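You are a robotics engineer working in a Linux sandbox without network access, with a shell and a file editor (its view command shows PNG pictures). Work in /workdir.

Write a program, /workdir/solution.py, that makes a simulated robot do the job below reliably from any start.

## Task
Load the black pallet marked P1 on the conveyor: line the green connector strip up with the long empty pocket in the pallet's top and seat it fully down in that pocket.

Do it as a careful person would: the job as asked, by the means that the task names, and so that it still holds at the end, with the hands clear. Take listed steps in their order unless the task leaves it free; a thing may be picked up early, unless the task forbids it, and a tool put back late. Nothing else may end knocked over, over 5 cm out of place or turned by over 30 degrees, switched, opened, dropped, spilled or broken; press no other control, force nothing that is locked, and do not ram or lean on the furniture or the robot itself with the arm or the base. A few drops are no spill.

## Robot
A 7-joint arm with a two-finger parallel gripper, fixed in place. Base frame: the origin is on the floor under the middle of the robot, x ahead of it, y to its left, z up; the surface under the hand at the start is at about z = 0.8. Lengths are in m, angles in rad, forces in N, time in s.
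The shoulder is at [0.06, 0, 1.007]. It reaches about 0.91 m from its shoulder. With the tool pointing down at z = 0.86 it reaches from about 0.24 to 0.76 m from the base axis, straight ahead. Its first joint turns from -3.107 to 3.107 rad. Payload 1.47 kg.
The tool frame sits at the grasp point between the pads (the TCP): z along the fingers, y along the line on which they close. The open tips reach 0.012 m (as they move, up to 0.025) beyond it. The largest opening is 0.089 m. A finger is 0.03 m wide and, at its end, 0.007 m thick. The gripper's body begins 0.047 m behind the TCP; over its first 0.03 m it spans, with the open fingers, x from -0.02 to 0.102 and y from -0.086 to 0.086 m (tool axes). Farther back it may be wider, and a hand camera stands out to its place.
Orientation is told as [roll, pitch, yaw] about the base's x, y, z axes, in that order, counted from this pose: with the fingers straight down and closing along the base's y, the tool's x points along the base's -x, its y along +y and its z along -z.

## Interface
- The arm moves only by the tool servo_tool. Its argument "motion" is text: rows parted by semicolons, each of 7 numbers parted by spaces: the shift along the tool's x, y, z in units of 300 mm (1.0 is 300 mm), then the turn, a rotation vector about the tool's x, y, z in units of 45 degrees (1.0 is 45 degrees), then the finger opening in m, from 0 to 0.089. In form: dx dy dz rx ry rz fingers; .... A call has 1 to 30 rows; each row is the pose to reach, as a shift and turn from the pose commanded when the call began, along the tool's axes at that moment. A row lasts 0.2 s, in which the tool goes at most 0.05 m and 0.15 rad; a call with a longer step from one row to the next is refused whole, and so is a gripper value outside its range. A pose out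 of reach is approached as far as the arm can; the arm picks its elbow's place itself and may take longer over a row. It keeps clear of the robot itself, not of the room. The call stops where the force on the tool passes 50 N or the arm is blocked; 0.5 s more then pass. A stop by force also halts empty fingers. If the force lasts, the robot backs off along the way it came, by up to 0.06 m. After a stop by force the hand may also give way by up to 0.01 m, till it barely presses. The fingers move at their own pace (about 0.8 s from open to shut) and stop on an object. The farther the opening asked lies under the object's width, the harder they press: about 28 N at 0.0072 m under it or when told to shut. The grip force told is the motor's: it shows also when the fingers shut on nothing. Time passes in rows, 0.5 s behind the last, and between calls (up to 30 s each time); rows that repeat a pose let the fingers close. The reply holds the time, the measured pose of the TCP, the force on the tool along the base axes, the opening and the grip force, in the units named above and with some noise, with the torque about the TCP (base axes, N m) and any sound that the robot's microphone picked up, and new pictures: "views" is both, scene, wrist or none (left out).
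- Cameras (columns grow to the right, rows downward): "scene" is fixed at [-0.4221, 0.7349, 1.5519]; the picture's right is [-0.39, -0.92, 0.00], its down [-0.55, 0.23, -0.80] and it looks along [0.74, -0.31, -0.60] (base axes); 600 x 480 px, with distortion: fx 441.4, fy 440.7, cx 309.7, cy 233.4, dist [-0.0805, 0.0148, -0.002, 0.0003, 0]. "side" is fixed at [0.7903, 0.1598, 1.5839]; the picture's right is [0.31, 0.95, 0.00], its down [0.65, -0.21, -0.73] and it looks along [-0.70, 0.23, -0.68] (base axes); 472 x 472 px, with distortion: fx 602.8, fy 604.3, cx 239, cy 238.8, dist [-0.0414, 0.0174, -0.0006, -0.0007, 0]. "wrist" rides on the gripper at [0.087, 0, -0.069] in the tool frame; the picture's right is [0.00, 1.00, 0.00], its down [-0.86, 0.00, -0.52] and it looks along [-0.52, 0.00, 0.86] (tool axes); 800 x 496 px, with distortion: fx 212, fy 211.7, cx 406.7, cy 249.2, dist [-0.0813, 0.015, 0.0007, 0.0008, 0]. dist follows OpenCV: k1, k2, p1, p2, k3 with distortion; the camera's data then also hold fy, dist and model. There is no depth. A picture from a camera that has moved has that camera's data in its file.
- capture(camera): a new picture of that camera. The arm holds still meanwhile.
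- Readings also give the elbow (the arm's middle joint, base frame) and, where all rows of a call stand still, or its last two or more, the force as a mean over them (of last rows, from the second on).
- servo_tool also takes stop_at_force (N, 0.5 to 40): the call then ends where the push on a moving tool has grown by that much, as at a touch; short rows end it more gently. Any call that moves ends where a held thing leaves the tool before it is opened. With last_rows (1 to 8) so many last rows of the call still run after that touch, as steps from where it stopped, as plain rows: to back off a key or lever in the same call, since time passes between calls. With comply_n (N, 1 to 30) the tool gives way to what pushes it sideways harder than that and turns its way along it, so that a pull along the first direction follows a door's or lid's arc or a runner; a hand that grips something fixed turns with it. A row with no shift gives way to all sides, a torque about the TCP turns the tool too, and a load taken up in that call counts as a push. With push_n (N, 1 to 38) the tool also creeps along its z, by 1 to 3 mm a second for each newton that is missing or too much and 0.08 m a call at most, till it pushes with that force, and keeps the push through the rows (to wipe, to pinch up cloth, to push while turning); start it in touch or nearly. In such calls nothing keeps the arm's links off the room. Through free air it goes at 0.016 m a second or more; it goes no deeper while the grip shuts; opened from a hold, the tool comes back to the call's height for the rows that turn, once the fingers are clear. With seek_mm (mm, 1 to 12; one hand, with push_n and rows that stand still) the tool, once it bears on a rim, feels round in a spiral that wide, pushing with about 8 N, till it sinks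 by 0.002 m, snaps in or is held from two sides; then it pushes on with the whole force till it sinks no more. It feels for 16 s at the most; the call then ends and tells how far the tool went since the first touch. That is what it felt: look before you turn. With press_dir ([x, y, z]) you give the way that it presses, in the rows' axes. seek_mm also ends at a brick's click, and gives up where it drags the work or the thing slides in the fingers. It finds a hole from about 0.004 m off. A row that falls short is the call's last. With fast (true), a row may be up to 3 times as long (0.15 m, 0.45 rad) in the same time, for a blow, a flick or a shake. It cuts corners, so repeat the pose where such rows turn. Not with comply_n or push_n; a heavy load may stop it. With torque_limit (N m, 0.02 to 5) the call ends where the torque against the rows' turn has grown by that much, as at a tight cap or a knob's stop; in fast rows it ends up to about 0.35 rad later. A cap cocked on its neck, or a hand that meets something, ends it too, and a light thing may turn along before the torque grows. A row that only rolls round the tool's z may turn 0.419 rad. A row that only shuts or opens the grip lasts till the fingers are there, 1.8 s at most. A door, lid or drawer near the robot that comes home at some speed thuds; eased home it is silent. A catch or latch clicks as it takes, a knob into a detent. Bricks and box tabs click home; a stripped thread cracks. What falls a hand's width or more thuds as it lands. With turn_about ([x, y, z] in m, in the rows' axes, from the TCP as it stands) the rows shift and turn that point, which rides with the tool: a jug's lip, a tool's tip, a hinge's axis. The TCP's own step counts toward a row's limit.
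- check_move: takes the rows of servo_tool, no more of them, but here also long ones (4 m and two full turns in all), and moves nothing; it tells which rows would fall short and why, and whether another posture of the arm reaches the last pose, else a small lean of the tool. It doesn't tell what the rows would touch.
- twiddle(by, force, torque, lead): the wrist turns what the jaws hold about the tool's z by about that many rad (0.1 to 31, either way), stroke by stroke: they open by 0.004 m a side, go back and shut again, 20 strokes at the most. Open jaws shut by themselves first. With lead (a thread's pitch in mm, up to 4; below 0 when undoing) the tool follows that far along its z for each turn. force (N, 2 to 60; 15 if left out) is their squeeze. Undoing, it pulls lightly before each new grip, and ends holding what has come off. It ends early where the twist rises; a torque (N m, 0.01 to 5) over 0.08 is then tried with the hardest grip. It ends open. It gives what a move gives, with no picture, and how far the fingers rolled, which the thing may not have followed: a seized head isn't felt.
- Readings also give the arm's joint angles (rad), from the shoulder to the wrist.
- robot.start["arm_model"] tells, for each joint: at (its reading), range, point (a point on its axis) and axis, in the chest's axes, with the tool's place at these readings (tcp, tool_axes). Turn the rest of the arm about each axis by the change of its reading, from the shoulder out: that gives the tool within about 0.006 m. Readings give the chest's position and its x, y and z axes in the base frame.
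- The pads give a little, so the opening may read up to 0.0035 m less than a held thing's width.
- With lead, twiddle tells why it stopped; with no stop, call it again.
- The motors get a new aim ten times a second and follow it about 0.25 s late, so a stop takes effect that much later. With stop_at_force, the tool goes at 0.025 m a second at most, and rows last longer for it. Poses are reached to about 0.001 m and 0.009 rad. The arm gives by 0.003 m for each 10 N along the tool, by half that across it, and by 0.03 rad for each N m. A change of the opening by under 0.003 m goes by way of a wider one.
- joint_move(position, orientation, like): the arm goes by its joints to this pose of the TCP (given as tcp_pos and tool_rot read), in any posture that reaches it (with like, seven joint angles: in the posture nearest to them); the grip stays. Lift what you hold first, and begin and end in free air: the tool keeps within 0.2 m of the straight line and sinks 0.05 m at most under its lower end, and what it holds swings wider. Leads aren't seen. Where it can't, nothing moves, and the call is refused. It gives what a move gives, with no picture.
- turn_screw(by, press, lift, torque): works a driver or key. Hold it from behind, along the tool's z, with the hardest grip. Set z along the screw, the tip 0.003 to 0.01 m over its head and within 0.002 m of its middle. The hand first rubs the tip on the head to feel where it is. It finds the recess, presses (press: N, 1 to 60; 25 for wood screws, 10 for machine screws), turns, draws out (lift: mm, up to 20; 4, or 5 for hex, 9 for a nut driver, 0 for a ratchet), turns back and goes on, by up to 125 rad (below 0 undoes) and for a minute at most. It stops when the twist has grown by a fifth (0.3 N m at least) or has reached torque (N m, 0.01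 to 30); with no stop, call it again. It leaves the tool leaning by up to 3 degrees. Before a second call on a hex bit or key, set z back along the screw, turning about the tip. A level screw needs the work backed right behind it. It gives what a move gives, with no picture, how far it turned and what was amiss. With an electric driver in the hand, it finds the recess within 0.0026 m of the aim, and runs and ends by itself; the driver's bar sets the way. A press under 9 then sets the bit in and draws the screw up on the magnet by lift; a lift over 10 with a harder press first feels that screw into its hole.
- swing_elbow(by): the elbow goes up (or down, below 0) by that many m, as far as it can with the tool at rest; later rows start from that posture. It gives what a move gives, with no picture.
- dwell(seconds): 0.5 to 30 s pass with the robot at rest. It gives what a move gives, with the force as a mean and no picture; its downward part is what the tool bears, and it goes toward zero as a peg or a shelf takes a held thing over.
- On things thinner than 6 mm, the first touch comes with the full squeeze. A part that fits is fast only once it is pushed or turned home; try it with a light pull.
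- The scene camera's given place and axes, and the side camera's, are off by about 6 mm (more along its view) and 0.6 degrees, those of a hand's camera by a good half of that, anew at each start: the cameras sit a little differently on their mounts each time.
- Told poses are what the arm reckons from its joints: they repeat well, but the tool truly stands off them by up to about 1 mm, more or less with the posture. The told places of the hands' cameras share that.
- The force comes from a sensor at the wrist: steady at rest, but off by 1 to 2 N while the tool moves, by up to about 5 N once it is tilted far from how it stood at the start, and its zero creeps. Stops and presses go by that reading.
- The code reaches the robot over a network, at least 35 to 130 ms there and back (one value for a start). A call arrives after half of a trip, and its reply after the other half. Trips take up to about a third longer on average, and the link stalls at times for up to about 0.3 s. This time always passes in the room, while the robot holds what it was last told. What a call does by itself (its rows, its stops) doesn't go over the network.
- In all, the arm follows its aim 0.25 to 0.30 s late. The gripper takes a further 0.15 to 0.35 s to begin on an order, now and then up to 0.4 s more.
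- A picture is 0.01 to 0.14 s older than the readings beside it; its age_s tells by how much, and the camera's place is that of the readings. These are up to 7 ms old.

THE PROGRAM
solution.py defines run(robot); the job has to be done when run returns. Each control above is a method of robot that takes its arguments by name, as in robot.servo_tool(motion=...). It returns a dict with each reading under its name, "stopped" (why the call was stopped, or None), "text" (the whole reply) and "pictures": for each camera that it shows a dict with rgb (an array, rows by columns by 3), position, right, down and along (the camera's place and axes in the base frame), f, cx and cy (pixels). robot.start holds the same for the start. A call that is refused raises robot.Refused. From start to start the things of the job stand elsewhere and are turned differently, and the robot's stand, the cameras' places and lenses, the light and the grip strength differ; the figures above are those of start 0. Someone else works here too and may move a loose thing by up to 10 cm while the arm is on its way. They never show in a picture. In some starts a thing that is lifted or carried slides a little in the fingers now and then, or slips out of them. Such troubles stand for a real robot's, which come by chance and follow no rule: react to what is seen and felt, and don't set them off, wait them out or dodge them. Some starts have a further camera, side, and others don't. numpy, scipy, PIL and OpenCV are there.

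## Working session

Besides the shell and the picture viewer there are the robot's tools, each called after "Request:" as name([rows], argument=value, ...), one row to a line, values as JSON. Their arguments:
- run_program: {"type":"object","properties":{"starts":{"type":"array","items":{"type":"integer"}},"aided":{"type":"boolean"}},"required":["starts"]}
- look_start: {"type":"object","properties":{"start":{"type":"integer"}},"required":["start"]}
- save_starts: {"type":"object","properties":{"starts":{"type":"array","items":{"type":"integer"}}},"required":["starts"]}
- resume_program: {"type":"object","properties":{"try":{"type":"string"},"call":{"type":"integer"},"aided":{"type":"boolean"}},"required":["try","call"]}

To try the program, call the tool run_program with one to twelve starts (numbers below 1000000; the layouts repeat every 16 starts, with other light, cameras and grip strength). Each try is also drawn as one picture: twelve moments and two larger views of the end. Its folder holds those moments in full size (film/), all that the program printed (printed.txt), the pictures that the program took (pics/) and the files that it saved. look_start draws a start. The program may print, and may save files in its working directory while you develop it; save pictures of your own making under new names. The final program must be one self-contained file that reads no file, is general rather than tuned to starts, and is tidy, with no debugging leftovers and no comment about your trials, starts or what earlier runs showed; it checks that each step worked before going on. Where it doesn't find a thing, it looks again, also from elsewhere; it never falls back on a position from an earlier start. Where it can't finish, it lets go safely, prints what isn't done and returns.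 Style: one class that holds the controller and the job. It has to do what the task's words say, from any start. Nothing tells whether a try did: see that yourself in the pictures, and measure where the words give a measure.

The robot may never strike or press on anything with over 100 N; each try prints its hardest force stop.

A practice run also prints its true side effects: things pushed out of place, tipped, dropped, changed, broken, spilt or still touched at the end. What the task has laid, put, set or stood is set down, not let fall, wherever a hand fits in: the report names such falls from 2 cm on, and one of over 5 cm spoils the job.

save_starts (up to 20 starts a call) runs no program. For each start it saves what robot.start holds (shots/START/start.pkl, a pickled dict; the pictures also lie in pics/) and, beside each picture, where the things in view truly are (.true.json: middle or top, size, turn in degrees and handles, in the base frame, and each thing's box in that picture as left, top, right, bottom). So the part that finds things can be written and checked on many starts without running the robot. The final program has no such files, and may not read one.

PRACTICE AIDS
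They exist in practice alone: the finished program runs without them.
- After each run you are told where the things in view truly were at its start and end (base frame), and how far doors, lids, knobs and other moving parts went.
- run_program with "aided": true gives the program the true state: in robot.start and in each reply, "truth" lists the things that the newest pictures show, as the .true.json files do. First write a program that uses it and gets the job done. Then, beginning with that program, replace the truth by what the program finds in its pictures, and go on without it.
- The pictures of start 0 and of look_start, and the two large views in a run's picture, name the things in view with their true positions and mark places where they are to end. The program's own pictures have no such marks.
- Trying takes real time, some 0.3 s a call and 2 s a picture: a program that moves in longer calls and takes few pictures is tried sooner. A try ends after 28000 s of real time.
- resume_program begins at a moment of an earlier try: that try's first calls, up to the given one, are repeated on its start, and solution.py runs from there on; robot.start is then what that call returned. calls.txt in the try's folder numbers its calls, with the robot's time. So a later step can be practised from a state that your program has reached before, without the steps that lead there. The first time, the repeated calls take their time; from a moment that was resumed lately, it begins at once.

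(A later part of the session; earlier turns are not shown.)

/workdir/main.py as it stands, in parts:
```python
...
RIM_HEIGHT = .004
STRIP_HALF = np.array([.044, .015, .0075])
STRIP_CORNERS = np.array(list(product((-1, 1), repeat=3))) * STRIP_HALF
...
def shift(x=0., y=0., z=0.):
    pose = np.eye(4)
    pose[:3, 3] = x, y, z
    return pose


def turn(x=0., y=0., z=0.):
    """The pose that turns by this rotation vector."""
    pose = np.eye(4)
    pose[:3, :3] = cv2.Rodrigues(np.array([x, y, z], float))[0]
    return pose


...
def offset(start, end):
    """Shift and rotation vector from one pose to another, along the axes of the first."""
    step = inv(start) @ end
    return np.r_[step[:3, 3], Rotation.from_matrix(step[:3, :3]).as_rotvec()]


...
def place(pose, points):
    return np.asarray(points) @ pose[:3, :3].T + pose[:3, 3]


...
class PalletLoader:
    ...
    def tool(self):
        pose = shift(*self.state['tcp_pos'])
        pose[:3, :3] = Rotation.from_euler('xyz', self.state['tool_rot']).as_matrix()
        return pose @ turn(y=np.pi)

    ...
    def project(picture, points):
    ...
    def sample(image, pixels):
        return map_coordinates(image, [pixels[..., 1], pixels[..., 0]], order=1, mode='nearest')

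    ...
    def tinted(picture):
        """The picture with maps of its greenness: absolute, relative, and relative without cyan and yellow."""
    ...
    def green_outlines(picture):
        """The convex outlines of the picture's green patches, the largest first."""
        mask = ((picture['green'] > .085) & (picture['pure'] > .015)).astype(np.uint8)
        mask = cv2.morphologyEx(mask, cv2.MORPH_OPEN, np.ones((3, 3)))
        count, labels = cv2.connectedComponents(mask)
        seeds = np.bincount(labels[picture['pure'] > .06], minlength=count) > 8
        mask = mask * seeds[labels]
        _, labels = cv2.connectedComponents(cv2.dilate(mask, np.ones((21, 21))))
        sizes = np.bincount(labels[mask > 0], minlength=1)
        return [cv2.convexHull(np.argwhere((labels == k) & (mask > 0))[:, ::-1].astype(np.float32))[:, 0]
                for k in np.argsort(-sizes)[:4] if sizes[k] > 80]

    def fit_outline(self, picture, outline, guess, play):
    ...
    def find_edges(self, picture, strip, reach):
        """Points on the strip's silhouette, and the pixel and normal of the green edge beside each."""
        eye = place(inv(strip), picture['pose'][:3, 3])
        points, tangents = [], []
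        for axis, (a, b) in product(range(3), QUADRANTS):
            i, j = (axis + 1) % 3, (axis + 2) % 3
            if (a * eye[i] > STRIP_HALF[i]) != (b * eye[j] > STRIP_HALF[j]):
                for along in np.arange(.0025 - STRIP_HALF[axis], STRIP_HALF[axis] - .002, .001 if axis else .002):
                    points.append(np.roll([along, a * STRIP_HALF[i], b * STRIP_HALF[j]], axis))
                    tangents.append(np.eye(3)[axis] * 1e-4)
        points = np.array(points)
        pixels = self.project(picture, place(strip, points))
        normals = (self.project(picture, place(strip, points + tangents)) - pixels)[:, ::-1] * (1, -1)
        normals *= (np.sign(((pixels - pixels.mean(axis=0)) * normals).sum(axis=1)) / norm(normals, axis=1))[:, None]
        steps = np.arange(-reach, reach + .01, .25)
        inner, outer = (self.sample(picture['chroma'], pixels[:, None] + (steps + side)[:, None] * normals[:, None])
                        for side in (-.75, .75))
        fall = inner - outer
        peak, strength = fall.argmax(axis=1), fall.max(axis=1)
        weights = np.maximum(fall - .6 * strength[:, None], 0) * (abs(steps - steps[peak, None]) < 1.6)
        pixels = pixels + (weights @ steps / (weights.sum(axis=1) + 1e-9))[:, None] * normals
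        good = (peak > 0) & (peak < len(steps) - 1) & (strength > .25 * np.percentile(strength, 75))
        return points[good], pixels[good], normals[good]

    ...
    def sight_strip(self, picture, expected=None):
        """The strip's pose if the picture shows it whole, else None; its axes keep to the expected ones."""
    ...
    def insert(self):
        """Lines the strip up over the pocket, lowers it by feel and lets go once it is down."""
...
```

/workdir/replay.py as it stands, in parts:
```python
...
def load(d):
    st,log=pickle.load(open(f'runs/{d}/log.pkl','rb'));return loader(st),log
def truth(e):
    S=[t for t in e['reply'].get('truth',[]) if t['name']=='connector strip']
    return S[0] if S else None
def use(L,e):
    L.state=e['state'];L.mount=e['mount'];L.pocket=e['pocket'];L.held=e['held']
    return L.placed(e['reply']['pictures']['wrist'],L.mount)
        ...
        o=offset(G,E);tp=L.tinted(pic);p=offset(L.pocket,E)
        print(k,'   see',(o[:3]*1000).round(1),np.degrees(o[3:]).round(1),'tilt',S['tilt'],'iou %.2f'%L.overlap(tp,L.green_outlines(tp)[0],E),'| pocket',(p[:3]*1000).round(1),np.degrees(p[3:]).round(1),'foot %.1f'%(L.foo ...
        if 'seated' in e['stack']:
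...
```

View /workdir/start0/pics/000_scene.png

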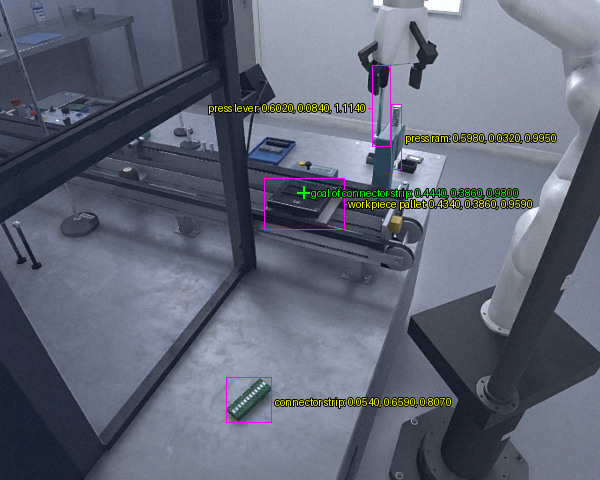

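```bash
cd /workdir && python replay.py 007_start33 34 91 2>&1 | cut -c1-190; python replay.py 007_start47 17 30 2>&1 | cut -c1-190; cat t_coarse.py | head -20
```

```text
34 insert/travel [-1.1  0.1 51.4] [0.2, -0.2, -0.4] [0.02, 0.03, 0.0] 0.0299 
35    see [-0.   0.7 -0. ] [-0.3 -0.   0.4] tilt 1 iou 0.95 | pocket [-0.4  0.1 27.9] [-0.3 -0.  -0.1] foot 20.5 [1.0, 1.016]
36 insert/straight [-0.8 -0.8 39.3] [0.3, -0.3, 0.1] [0.06, 0.05, 0.01] 0.0299 
37    see [ 0.2  1.2 -0. ] [-0.2 -0.   0.4] tilt 1 iou 0.95 | pocket [-0.2 -0.6 14.9] [-0.2 -0.   0.1] foot 7.5 [0.987, 1.002]
38 insert/straight [-0.8 -0.4 38.9] [0.3, -0.3, -0.3] [0.05, 0.04, 0.01] 0.0299 
39    see [ 0.2  0.6 -0.1] [0.3 0.  0.9] tilt 1 iou 0.94 | pocket [ 0.2 -0.1 15.8] [ 0.3  0.  -0.3] foot 8.4 [0.988, 1.004]
40 insert/straight [-0.7  0.3 30.9] [0.2, -0.3, 0.9] [0.05, 0.01, 0.01] 0.0299 stopped in row 13: the force on the tool changed b
41    see [-1.   0.9  0.5] [ 0.6 -0.9  0.2] tilt 1 iou 0.94 | pocket [-0.1  0.6  8.4] [ 0.6 -0.9 -0. ] foot 1.7 [0.98, 0.995]
42 insert/release/set_fingers [-0.7  0.2 30.9] [0.2, -0.2, 0.2] [0.04, 0.03, 0.01] 0.0439 
43 insert/release/straight [-0.6 -0.7 75.2] [0.3, -0.2, 0.1] [0.03, 0.06, 0.01] 0.0439 
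44 set_fingers [-0.6 -0.7 75.2] [0.2, -0.3, 0.1] [0.04, 0.03, 0.0] 0.046 
45    see [-2.9  0.8  3. ] [ 0.5 -6.9  0.4] tilt 0 iou 0.91 | pocket [-2.   0.5  9.9] [ 0.5 -6.9  0.2] foot 7.9 [0.98, 0.995]
46 seated/travel [-40.5   0.8  60.3] [-0.2, 0.0, 0.2] [0.0, -0.02, 0.02] 0.046 
47    see [-1.1  0.9  0.8] [-1.3 -1.6  0.3] tilt 0 iou 0.94 | pocket [-0.2  0.5  7.8] [-1.3 -1.6  0. ] foot 1.8 [0.98, 0.995]
48 seated/travel [-29.8  34.6  59.6] [0.2, -0.1, 0.2] [0.02, 0.03, 0.0] 0.046 
49    see [-0.9  1.4  0.2] [-0.6  0.1  0.4] tilt 0 iou 0.94 | pocket [0.  1.  7.1] [-0.6  0.1  0.2] foot -0.1 [0.98, 0.995]
50 seated/travel [-30.3 -34.5  60.3] [0.1, -0.3, 0.3] [0.05, 0.01, 0.0] 0.046 
51    see [-0.4  0.7 -0.4] [-4.1  2.3 -0.3] tilt 0 iou 0.94 | pocket [0.5 0.4 6.6] [-4.1  2.3 -0.6] foot 1.9 [0.98, 0.995]
  FOOT [[-43.4, -14.7, 0.6], [-43.4, 15.3, -0.1], [44.6, -14.9, 1.8], [44.6, 15.1, 1.0]]
52 fetch/travel [-15.6  -0.8  92.6] [0.2, -0.1, 0.1] [0.03, 0.04, 0.02] 0.046 
53    see [-1.1  0.7  2. ] [-0.4 -3.1  0.2] tilt 0 iou 0.92 | pocket [0.1 0.1 9. ] [-0.4 -3.1 -0.1] foot 4.0 [0.98, 0.995]
54 fetch/pick/straight [-4.   0.4 53.1] [0.0, -0.4, 0.3] [0.07, 0.0, 0.02] 0.046 
55 fetch/pick/straight [-3.5  0.6 31.8] [0.4, -0.3, 0.3] [0.06, 0.06, 0.01] 0.046 
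56    see [-2.5  1.1  1.5] [ 1.1 -4.   0.5] tilt 0 iou 0.94 | pocket [-1.3  0.4  8.5] [ 1.1 -4.   0.2] foot 4.3 [0.98, 0.995]
57 fetch/pick/set_fingers [-3.4  0.7 32.1] [0.4, -0.6, 0.2] [0.08, 0.05, 0.02] 0.0299 
58 fetch/pick/straight [-9.5  1.  91.7] [0.3, -0.3, -0.4] [0.07, 0.03, 0.02] 0.0299 
59    see [0.2 1.4 0.1] [-0.7 -0.4  0.5] tilt 0 iou 0.95 | pocket [-5.6  0.7 67.1] [-0.7 -0.4  0.1] foot 60.1 [1.04, 1.055]
60 carry/travel [-45.4  -0.9  55. ] [0.2, -0.3, -0.2] [0.05, 0.04, 0.01] 0.0299 
61    see [-0.4  1.5  0.4] [-0.3  8.2  0.6] tilt 9 iou 0.93 | pocket [-45.2  -1.   30.4] [-0.2  8.2  0.3] foot 29.3 [0.996, 1.024]
62 insert/travel [-3.1  0.4 52.3] [0.1, -0.4, -0.1] [0.05, 0.01, 0.02] 0.0299 
63    see [-0.7  0.8  0.7] [-1.1 -0.2  0.8] tilt 1 iou 0.94 | pocket [ 0.6  0.2 27.7] [-1.1 -0.2  0.4] foot 20.7 [1.0, 1.015]
64 insert/straight [-4.5  0.1 40.3] [0.2, -0.1, 0.2] [0.02, 0.04, 0.0] 0.0299 
65    see [-0.6  0.9  0.2] [ 0.7 -0.3  0.3] tilt 2 iou 0.93 | pocket [-0.8  0.4 15.2] [ 0.7 -0.3  0.1] foot 8.1 [0.987, 1.004]
66 insert/straight [-3.2 -0.2 40.6] [0.0, -0.5, -0.1] [0.07, 0.01, 0.0] 0.0299 
67    see [-0.3  1.2 -0.2] [-0.1  0.1  0.3] tilt 2 iou 0.93 | pocket [ 0.2  0.  15.8] [-0.1  0.1 -0. ] foot 8.4 [0.987, 1.004]
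68 insert/straight [-3.  -0.2 32.9] [-0.3, -0.7, 1.5] [0.11, -0.07, -0.01] 0.0299 stopped in row 13: the force on the tool changed b
69    see [-2.5  1.2  0.4] [ 1.3 -3.7  0.5] tilt 1 iou 0.90 | pocket [-1.7 -0.1  8.4] [ 1.3 -3.7  0.2] foot 4.1 [0.98, 0.996]
70 insert/straight [-3.3 -0.5 40. ] [0.0, -0.2, 0.0] [0.03, 0.02, 0.01] 0.0299 
71    see [-0.3  1.1  0.4] [ 0.3 -0.4  0.3] tilt 1 iou 0.93 | pocket [ 0.4 -0.3 15.4] [ 0.3 -0.4  0. ] foot 8.3 [0.987, 1.004]
72 insert/straight [-2.9  0.  33. ] [0.1, -0.4, 1.6] [0.08, -0.04, 0.01] 0.0299 stopped in row 12: the force on the tool changed b
73    see [-2.7  1.3  0.5] [ 1.2 -3.4  0.5] tilt 1 iou 0.90 | pocket [-2.1 -0.1  8.5] [ 1.2 -3.4  0.3] foot 3.9 [0.98, 0.996]
74 insert/straight [-3.8 -0.2 39.6] [0.2, -0.4, -0.1] [0.06, 0.04, 0.01] 0.0299 
75    see [-0.7  1.2  0.2] [-0.2  0.1  0.2] tilt 1 iou 0.93 | pocket [-0.1 -0.1 15.1] [-0.2  0.1  0. ] foot 7.8 [0.987, 1.003]
76 insert/straight [-1.5 -0.2 40.8] [0.1, -0.4, 0.0] [0.06, 0.03, 0.01] 0.0299 
77    see [0.2 1.1 0.2] [-0.5  0.4  0.3] tilt 2 iou 0.93 | pocket [ 2.  -0.2 16.1] [-0.5  0.4  0. ] foot 9.1 [0.988, 1.005]
78 insert/straight [-2.5 -0.3 39.7] [0.0, -0.3, 0.0] [0.06, 0.01, 0.01] 0.0299 
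79    see [-0.3  0.6  0.4] [ 0.1 -0.   0.2] tilt 2 iou 0.93 | pocket [ 1.2 -0.  15.3] [ 0.1 -0.  -0. ] foot 7.8 [0.987, 1.004]
80 insert/straight [-1.9 -0.3 32.8] [0.1, -0.3, 1.1] [0.05, 0.02, 0.01] 0.0299 stopped in row 12: the force on the tool changed b
81    see [-0.8  1.4  1. ] [ 0.  -1.5  0.1] tilt 2 iou 0.92 | pocket [ 1.6 -0.1  8.8] [ 0.  -1.5 -0.1] foot 2.5 [0.98, 0.996]
82 insert/release/set_fingers [-1.9 -0.3 32.8] [0.0, -0.2, 0.0] [0.03, 0.0, 0.0] 0.0439 
83 insert/release/straight [-7.1 -1.  76.7] [0.2, -0.3, 0.0] [0.05, 0.04, 0.01] 0.0439 
84 set_fingers [-7.  -1.1 77.4] [0.3, -0.4, 0.5] [0.07, 0.05, 0.02] 0.046 
85    see [-1.2  1.2  3.8] [-0.6 -5.4  0.1] tilt 0 iou 0.93 | pocket [ 1.1 -0.3 10.6] [-0.6 -5.4 -0.1] foot 7.5 [0.98, 0.995]
86 seated/travel [-40.4   0.7  59.8] [0.3, -0.4, 0.2] [0.06, 0.07, 0.01] 0.046 
87    see [-0.7  1.3  0.9] [-1.5 -1.8  0.2] tilt 0 iou 0.94 | pocket [ 1.6 -0.2  7.8] [-1.5 -1.8 -0. ] foot 2.1 [0.98, 0.995]
88 seated/travel [-29.1  34.3  60.2] [0.2, -0.1, 0.2] [0.01, 0.05, -0.01] 0.046 
89    see [-0.6  1.6 -0. ] [-0.7  0.7  0.5] tilt 0 iou 0.94 | pocket [1.7 0.1 6.8] [-0.7  0.7  0.3] foot 0.1 [0.98, 0.995]
90 seated/travel [-29.6 -35.3  59.6] [0.0, -0.1, 0.1] [0.01, 0.0, 0.0] 0.046 
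91    see [-0.5  0.9 -0. ] [-3.8  1.8 -0.3] tilt 0 iou 0.94 | pocket [ 1.8 -0.5  6.8] [-3.8  1.9 -0.5] foot 1.7 [0.98, 0.995]
  FOOT [[-42.6, -15.0, 0.5], [-42.5, 14.9, -0.4], [45.4, -15.4, 1.6], [45.5, 14.6, 0.7]]
17 fetch/travel [-256.7  153.2  -88.7] [0.2, 0.0, -0.3] [-0.01, 0.03, 0.01] 0.046 
18    see [ 0.  -0.2  0.2] [ 0.  -0.3  0.6] tilt 0 iou 0.96 | pocket [-258.6  138.  -172. ] [ 0.2 -0.2 83.5] foot -179.2 [0.8, 0.815]
19 fetch/pick/straight [-256.7  154.3 -129.4] [0.2, 0.1, -0.4] [-0.02, 0.03, 0.0] 0.046 
20 fetch/pick/straight [-256.7  153.6 -149.1] [0.1, 0.1, 0.0] [-0.01, 0.01, 0.01] 0.046 
21    none
22 fetch/pick/straight [-258.1  153.1  -89.6] [0.5, -0.3, -0.5] [0.04, 0.07, 0.0] 0.046 
23    see [-0.1 -0.3  0.1] [-0.  -0.3  0.4] tilt 0 iou 0.95 | pocket [-258.5  137.9 -172. ] [ 0.2 -0.3 83.4] foot -179.2 [0.8, 0.815]
24 fetch/travel [-256.2  153.9  -89.5] [0.1, 0.2, -0.3] [-0.03, 0.01, 0.0] 0.046 
25    see [ 0.  -0.3  0.1] [-0.  -0.4  0.4] tilt 0 iou 0.95 | pocket [-258.5  138.  -172. ] [ 0.3 -0.3 83.4] foot -179.3 [0.8, 0.815]
26 fetch/pick/straight [-257.   153.5 -129. ] [0.4, 0.0, -0.1] [-0.01, 0.06, 0.01] 0.046 
27 fetch/pick/straight [-256.2  153.5 -149.7] [0.0, -0.4, -0.1] [0.04, 0.0, 0.0] 0.046 
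28    see [-0.4 -0.3 -0.6] [ 0.  -1.2  0.5] tilt 0 iou 0.97 | pocket [-258.6  137.6 -172.7] [ 0.9 -1.  83.5] foot -179.2 [0.8, 0.815]
29 fetch/pick/set_fingers [-256.5  153.7 -149.5] [0.1, 0.0, -0.2] [-0.02, 0.02, 0.0] 0.03 
30 fetch/pick/straight [-256.3  153.7  -89.6] [0.3, 0.2, -0.9] [-0.02, 0.05, 0.01] 0.03 
import sys,time,types
from main import *
import dev
def loader(start):
    return PalletLoader(types.SimpleNamespace(start=start,Refused=KeyError))
if __name__=='__main__':
  for i in map(int,sys.argv[1:]):
    s,th=dev.load(i);L=loader(s);T=shift(*th['P1 pocket']['top'])@turn(z=np.radians(th['P1 pocket']['yaw']))
    out=[]
    for cams in (('scene','wrist'),('scene','wrist','side')):
        t=time.time();P,lead=L.spot_pallet([L.placed(s['pictures'][c]) for c in cams]);o=offset(T,P)
        out.append('%s %.0f lead %.2f %.1fs'%((o[:2]*1000).round(),np.degrees(o[5]),lead,time.time()-t))
    print(i,' | '.join(out),flush=True)
```

```bash
cd /workdir && cat > show.py <<'EOF'
import sys
from replay import *
def panel(L,e,size=(260,200),zoom=3):
    pic=use(L,e);S=truth(e);tp=L.tinted(pic)
    G=shift(*S['centre'])@turn(z=np.radians(S['yaw']))
    if (pic['pose'][:3,3]-G[:3,3])@G[:3,0]<0: G=G@turn(z=np.pi)
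    E=L.sight_strip(pic,G if L.held is None else L.tool()@L.held)
    c=L.project(pic,G[:3,3]).round().astype(int);x0,y0=max(c[0]-size[0]//2,0),max(c[1]-size[1]//2,0)
    im=cv2.copyMakeBorder(pic['rgb'],0,300,0,300,cv2.BORDER_CONSTANT)[y0:y0+size[1],x0:x0+size[0]]
    im=(255*(im/255.)**.6).astype(np.uint8)
    im=cv2.resize(im,None,fx=zoom,fy=zoom,interpolation=cv2.INTER_CUBIC)
    f=lambda p:tuple(int(round(v)) for v in (np.array(p)-(x0,y0)+.5)*zoom-.5)
    for o in L.green_outlines(tp):
        for p in o: cv2.circle(im,f(p),2,(255,255,0),-1)
    if E is not None:
        pts,px,n=L.find_edges(tp,E,2)
        for p in px: cv2.circle(im,f(p),1,(255,0,0),-1)
        for p in L.project(pic,place(E,STRIP_CORNERS)): cv2.circle(im,f(p),3,(0,200,255),1)
    for p in L.project(pic,place(G,STRIP_CORNERS)): cv2.circle(im,f(p),3,(255,0,255),1)
    return im
if __name__=='__main__':
    ims=[]
    for a in sys.argv[1:]:
        d,k=a.split(':');L,log=load(d);ims.append(panel(L,log[int(k)-1],(200,240)))
    cv2.imwrite('pics/show.png',np.hstack(ims)[...,::-1])
EOF
python show.py 007_start33:45 007_start33:69 007_start47:21
```

```text
(no output)
```

View /workdir/pics/show.png

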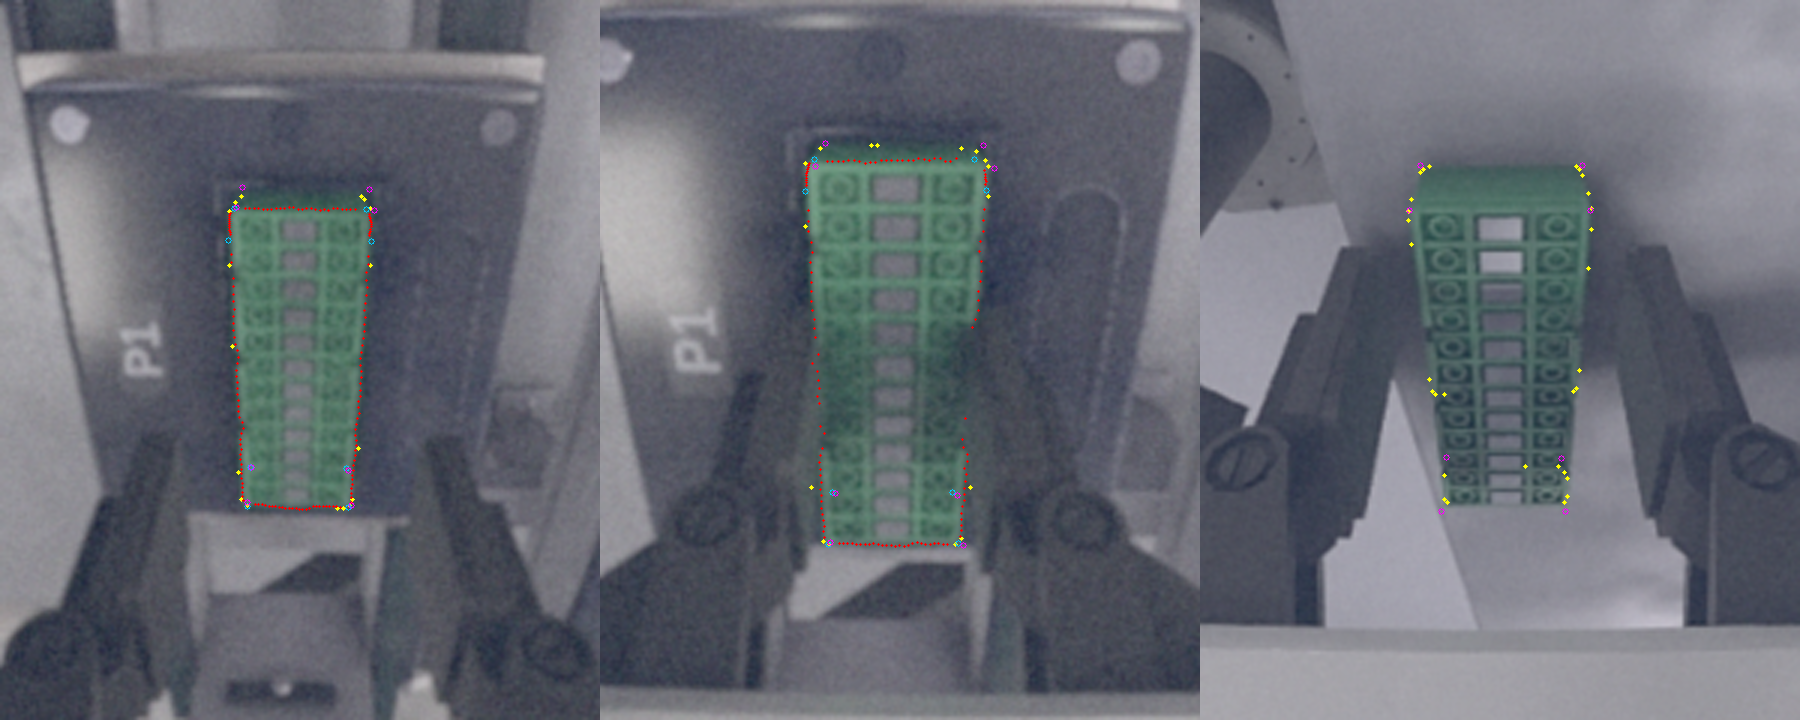

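```bash
cd /workdir && cat > /tmp/m.py <<'EOF'
import sys;sys.path.insert(0,'/workdir')
from replay import *
L,log=load('007_start47');e=log[20];pic=use(L,e);tp=L.tinted(pic);S=truth(e)
G=shift(*S['centre'])@turn(z=np.radians(S['yaw']))
for x in np.linspace(-.04,.04,9):
    p=L.project(pic,place(G,[(x,y,.0075) for y in (-.012,-.009,-.006,.006,.009,.012)]))
    print(round(x,3),L.sample(tp['green'],p).round(2),L.sample(tp['pure'],p).round(3),[int(L.sample(pic['rgb'][...,c].astype(float),p).mean()) for c in range(3)])
rgb=pic['rgb'].astype(float);print(np.median(rgb/(rgb.mean(2,keepdims=True)+1),axis=(0,1)))
im=np.hstack([np.clip(tp['green']*600+100,0,255),np.clip(tp['pure']*600+100,0,255)]).astype(np.uint8)
cv2.imwrite('pics/show.png',np.vstack([cv2.cvtColor(im,cv2.COLOR_GRAY2BGR)]))
EOF
python /tmp/m.py
```

```text
-0.04 [0.09 0.09 0.09 0.12 0.12 0.13] [0.043 0.037 0.051 0.056 0.052 0.061] [39, 51, 54]
-0.03 [0.13 0.13 0.13 0.11 0.09 0.13] [ 0.053  0.046  0.06   0.008 -0.016  0.03 ] [33, 45, 49]
-0.02 [0.14 0.14 0.15 0.12 0.12 0.11] [0.042 0.048 0.067 0.023 0.019 0.008] [36, 50, 53]
-0.01 [0.08 0.14 0.14 0.12 0.1  0.1 ] [-0.047  0.019  0.021 -0.012 -0.027 -0.02 ] [24, 36, 41]
0.0 [0.13 0.12 0.15 0.15 0.11 0.13] [0.018 0.001 0.041 0.035 0.003 0.038] [28, 41, 44]
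0.01 [0.14 0.16 0.2  0.18 0.15 0.17] [0.015 0.052 0.108 0.059 0.033 0.05 ] [23, 39, 41]
0.02 [0.16 0.2  0.19 0.21 0.22 0.17] [0.062 0.082 0.103 0.112 0.094 0.083] [28, 46, 46]
0.03 [0.25 0.24 0.24 0.24 0.23 0.2 ] [0.153 0.146 0.164 0.158 0.147 0.107] [40, 64, 58]
0.04 [0.24 0.25 0.21 0.24 0.25 0.25] [0.148 0.142 0.128 0.151 0.138 0.139] [29, 52, 48]
[0.95303867 0.95209581 1.06603774]
```

View /workdir/pics/show.png

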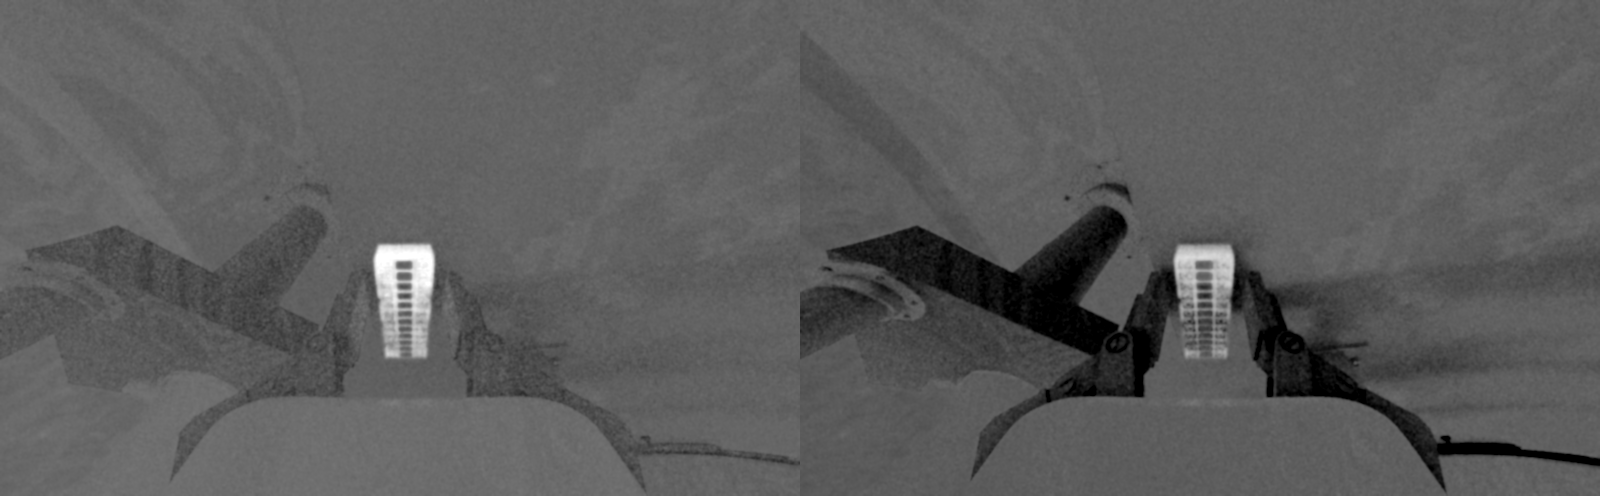

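```bash
cd /workdir && cp main.py main_v1.py && python - <<'EOF'
s=open('main.py').read()
def rep(a,b):
    global s
    assert s.count(a)==1,(s.count(a),a)
    s=s.replace(a,b)
rep('''        """The convex outlines of the picture's green patches, the largest first."""
        mask = ((picture['green'] > .085) & (picture['pure'] > .015)).astype(np.uint8)
        mask = cv2.morphologyEx(mask, cv2.MORPH_OPEN, np.ones((3, 3)))
        count, labels = cv2.connectedComponents(mask)
        seeds = np.bincount(labels[picture['pure'] > .06], minlength=count) > 8
        mask = mask * seeds[labels]
        _, labels = cv2.connectedComponents(cv2.dilate(mask, np.ones((21, 21))))
        sizes = np.bincount(labels[mask > 0], minlength=1)
        return [cv2.convexHull(np.argwhere((labels == k) & (mask > 0))[:, ::-1].astype(np.float32))[:, 0]
                for k in np.argsort(-sizes)[:4] if sizes[k] > 80]
''','''        """The convex outlines of the picture's green patches, for a few limits of what counts as green."""
        for green, pure in ((.085, -.04), (.085, .015), (.06, -.06), (.13, .03)):
            mask = ((picture['green'] > green) & (picture['pure'] > pure)).astype(np.uint8)
            mask = cv2.morphologyEx(mask, cv2.MORPH_OPEN, np.ones((3, 3)))
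            count, labels = cv2.connectedComponents(mask)
            seeds = np.bincount(labels[picture['pure'] > .06], minlength=count) > 8
            mask = mask * seeds[labels]
            _, labels = cv2.connectedComponents(cv2.dilate(mask, np.ones((21, 21))))
            sizes = np.bincount(labels[mask > 0], minlength=1)
            for k in np.argsort(-sizes)[:3]:
                if sizes[k] > 80:
                    yield cv2.convexHull(np.argwhere((labels == k) & (mask > 0))[:, ::-1].astype(np.float32))[:, 0]
''')
rep('''        points = np.array(points)
        pixels = self.project(picture, place(strip, points))
''','''        points, tangents = np.array(points), np.array(tangents)
        x, y, z = place(inv(self.pocket), strip[:3, 3])
        if np.hypot(x, y) < .02 and z < STRIP_HALF[2] + RIM_HEIGHT + .002:    # the rim hides the foot
            upper = points @ strip[2, :3] > STRIP_HALF[2] / 2
            points, tangents = points[upper], tangents[upper]
        pixels = self.project(picture, place(strip, points))
''')
open('main.py','w').write(s)
EOF
sed -i 's/L.green_outlines(tp)\[0\]/next(L.green_outlines(tp))/' replay.py
cat > t_all.py <<'EOF'
"""sight_strip on every logged picture with truth"""
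import sys,os
from replay import *
bad=0;errs={}
for d in sys.argv[1:]:
    d=os.path.basename(d.rstrip('/'));L,log=load(d)
    for k,e in enumerate(log,1):
        if e['kind']!='capture' or 'find_pallet' in e['stack'] or e['pocket'] is None: continue
        pic=use(L,e);S=truth(e)
        if S is None: continue
        G=shift(*S['centre'])@turn(z=np.radians(S['yaw']))
        if (pic['pose'][:3,3]-G[:3,3])@G[:3,0]<0: G=G@turn(z=np.pi)
        E=L.sight_strip(pic,G if L.held is None else L.tool()@L.held)
        key='/'.join(e['stack'])+(' pocket' if norm(G[:3,3]-L.pocket[:3,3])<.0095 else '')
        if E is None: print(d,k,key,'none',(place(inv(pic['pose']),G[:3,3])).round(2));continue
        if E[:3,0]@G[:3,0]<0: E=E@turn(z=np.pi)
        o=offset(G,E);o=np.r_[o[:3]*1000,np.degrees(o[3:])]
        if S['tilt']>2: o[3:5]=0
        errs.setdefault(key,[]).append(o)
        if abs(o[:3]).max()>2.2 or abs(o[3:]).max()>3: print(d,k,key,o.round(1),'tilt',S['tilt'])
for k,v in errs.items(): v=np.array(v);print('%-32s n %3d mean %s sd %s'%(k,len(v),v.mean(0).round(1),v.std(0).round(1)))
EOF
ls runs/005* runs/006*; time python t_all.py runs/007*
```

```text
runs/005_start21:
calls.txt
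film
film.png
log.pkl
pics
printed.txt
solution.py

runs/006_start18:
calls.txt
film
film.png
log.pkl
pics
printed.txt
solution.py
007_start32 14 find_strip [-7.6 -0.2  0.5  0.  -0.2  1. ] tilt 0
007_start32 40 find_strip pocket [ 0.7  1.2  2.2  0.6 -1.8 -0.7] tilt 0
007_start33 14 find_strip [-2.4 -1.6  0.4 -0.  -0.2 -1. ] tilt 0
007_start33 45 find_strip pocket [ 0.6  0.9  3.   0.6 -2.   0.3] tilt 0
007_start33 53 fetch pocket [-1.2  0.7  2.6 -0.5 -4.   0.2] tilt 0
007_start33 85 find_strip pocket [-0.3  1.2  3.5 -0.3 -3.4  0.1] tilt 0
007_start34 38 fetch [-4.   0.1  0.3 -0.  -0.2 -0.5] tilt 0
007_start34 56 find_strip pocket [ 2.3  0.3  4.  -0.  -1.5 -0.3] tilt 0
007_start34 58 seated pocket [ 1.1  0.5  2.6 -1.1 -1.8 -0.2] tilt 0
007_start47 14 find_strip none [-0.05  0.09  0.45]
007_start47 31  [-0.  -0.5 -3.5  0.3 -3.   0.3] tilt 0
find_strip                       n   8 mean [-1.  -0.1  0.4 -0.  -0.2 -0.1] sd [2.7 0.7 0.1 0.  0.1 0.6]
fetch                            n   9 mean [-0.7  0.2  0.3  0.  -0.2 -0.1] sd [1.4 0.7 0.1 0.  0.1 0.5]
fetch/pick                       n   6 mean [-0.6  0.1 -0.3 -0.  -0.7  0.1] sd [0.6 0.5 0.5 0.  0.4 0.4]
                                 n  27 mean [-0.4  0.4 -1.4  0.2  0.4 -0.1] sd [0.5 0.5 0.6 0.4 0.8 0.3]
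carry                            n  26 mean [-0.3  0.6 -1.2  0.3  0.5 -0.1] sd [0.4 0.4 0.8 0.3 0.3 0.2]
insert                           n  16 mean [ 0.   0.8  0.1 -0.1 -0.1  0. ] sd [0.6 0.4 0.5 0.5 0.3 0.5]
insert pocket                    n   6 mean [ 0.2  1.   0.8  0.5 -0.7  0. ] sd [0.6 0.3 0.2 0.3 0.3 0.4]
find_strip pocket                n   4 mean [ 0.8  0.9  3.2  0.2 -2.2 -0.1] sd [0.9 0.4 0.6 0.4 0.7 0.4]
seated pocket                    n  12 mean [-0.   0.9  0.7 -0.2 -0.  -0.2] sd [0.8 0.4 0.9 0.6 1.4 0.5]
fetch pocket                     n   1 mean [-1.2  0.7  2.6 -0.5 -4.   0.2] sd [0. 0. 0. 0. 0. 0.]
fetch/pick pocket                n   1 mean [-0.6  1.   1.3  0.2 -1.4  0.3] sd [0. 0. 0. 0. 0. 0.]
real	0m10.471s
user	0m10.185s
sys	0m0.540s
```

```bash
cd /workdir && sed -i 's/for o in L.green_outlines(tp):/for o in [next(L.green_outlines(tp),[])]:/' show.py && python show.py 007_start34:38 007_start32:14 007_start47:31 007_start34:56 && python -c "
import cv2;im=cv2.imread('pics/show.png');cv2.imwrite('pics/show.png',cv2.resize(im,None,fx=.75,fy=.75,interpolation=cv2.INTER_AREA))"
```

```text
(no output)
```

View /workdir/pics/show.png

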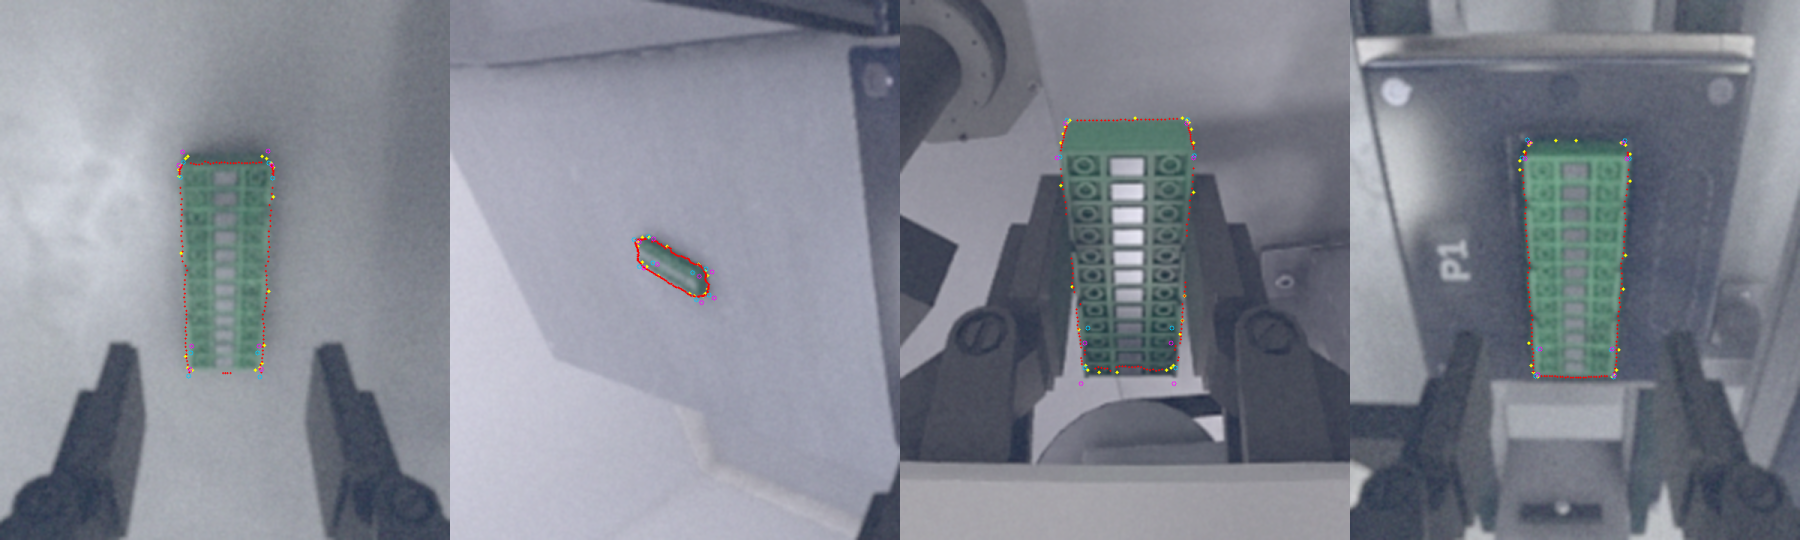

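```bash
cd /workdir && cat > /tmp/m.py <<'EOF'
import sys;sys.path.insert(0,'/workdir')
from replay import *
acc=[];accr=[]
xs=np.arange(-.05,.05001,.0001);ys=np.arange(-.02,.02001,.0001);X,Y=np.meshgrid(xs,ys)
for d in ('007_start32','007_start33','007_start34','007_start47'):
    L,log=load(d)
    for k,e in enumerate(log,1):
        if e['kind']!='capture' or e['stack'] not in (['fetch','pick'],['fetch'],['insert']): continue
        pic=use(L,e);S=truth(e)
        G=shift(*S['centre'])@turn(z=np.radians(S['yaw']))
        if (pic['pose'][:3,3]-G[:3,3])@G[:3,0]<0: G=G@turn(z=np.pi)
        E=L.sight_strip(pic,G if L.held is None else L.tool()@L.held)
        o=offset(G,E)
        if abs(o[[0,2]]).max()>.0007: continue
        tp=L.tinted(pic);px=L.project(pic,place(E,np.dstack([X,Y,0*X+.0075])))
        c=L.sample(tp['chroma'],px);acc.append(c/np.percentile(c,80));accr.append(np.dstack([L.sample(pic['rgb'][...,i].astype(float),px) for i in range(3)]))
A=np.mean(acc,0);R=np.mean(accr,0);print(len(acc))
cv2.imwrite('pics/show.png',np.vstack([np.clip(R*2.2,0,255)[...,::-1],np.dstack([np.clip(A*200,0,255)]*3)]).astype(np.uint8))
p=A[abs(ys)<.002].mean(0);g=np.gradient(p)
from scipy.signal import find_peaks
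print('fall',(xs[find_peaks(-g,height=.004,distance=50)[0]]*1000).round(1));print('rise',(xs[find_peaks(g,height=.004,distance=50)[0]]*1000).round(1))
mins=find_peaks(-p,distance=60,prominence=.1)[0];print('min',(xs[mins]*1000).round(1))
q=A[:,mins].mean(1);g=np.gradient(q);print((ys[find_peaks(abs(g),height=.008,distance=20)[0]]*1000).round(1))
EOF
python /tmp/m.py
```

```text
20
fall [-40.8 -33.5 -26.6 -18.9 -11.9  -4.9   2.3   9.7  16.3  23.7  30.6  38.   49.8]
rise [-44.6 -37.  -29.8 -22.3 -14.9  -7.9  -0.8   6.5  13.9  21.2  28.3  35.5  42.9]
min [-39.2 -31.6 -24.4 -17.2  -9.9  -2.8   4.3  11.5  18.8  26.1  33.2  40.3]
[-15.1 -13.   -6.3  -4.3   4.3   6.3  15.1]
```

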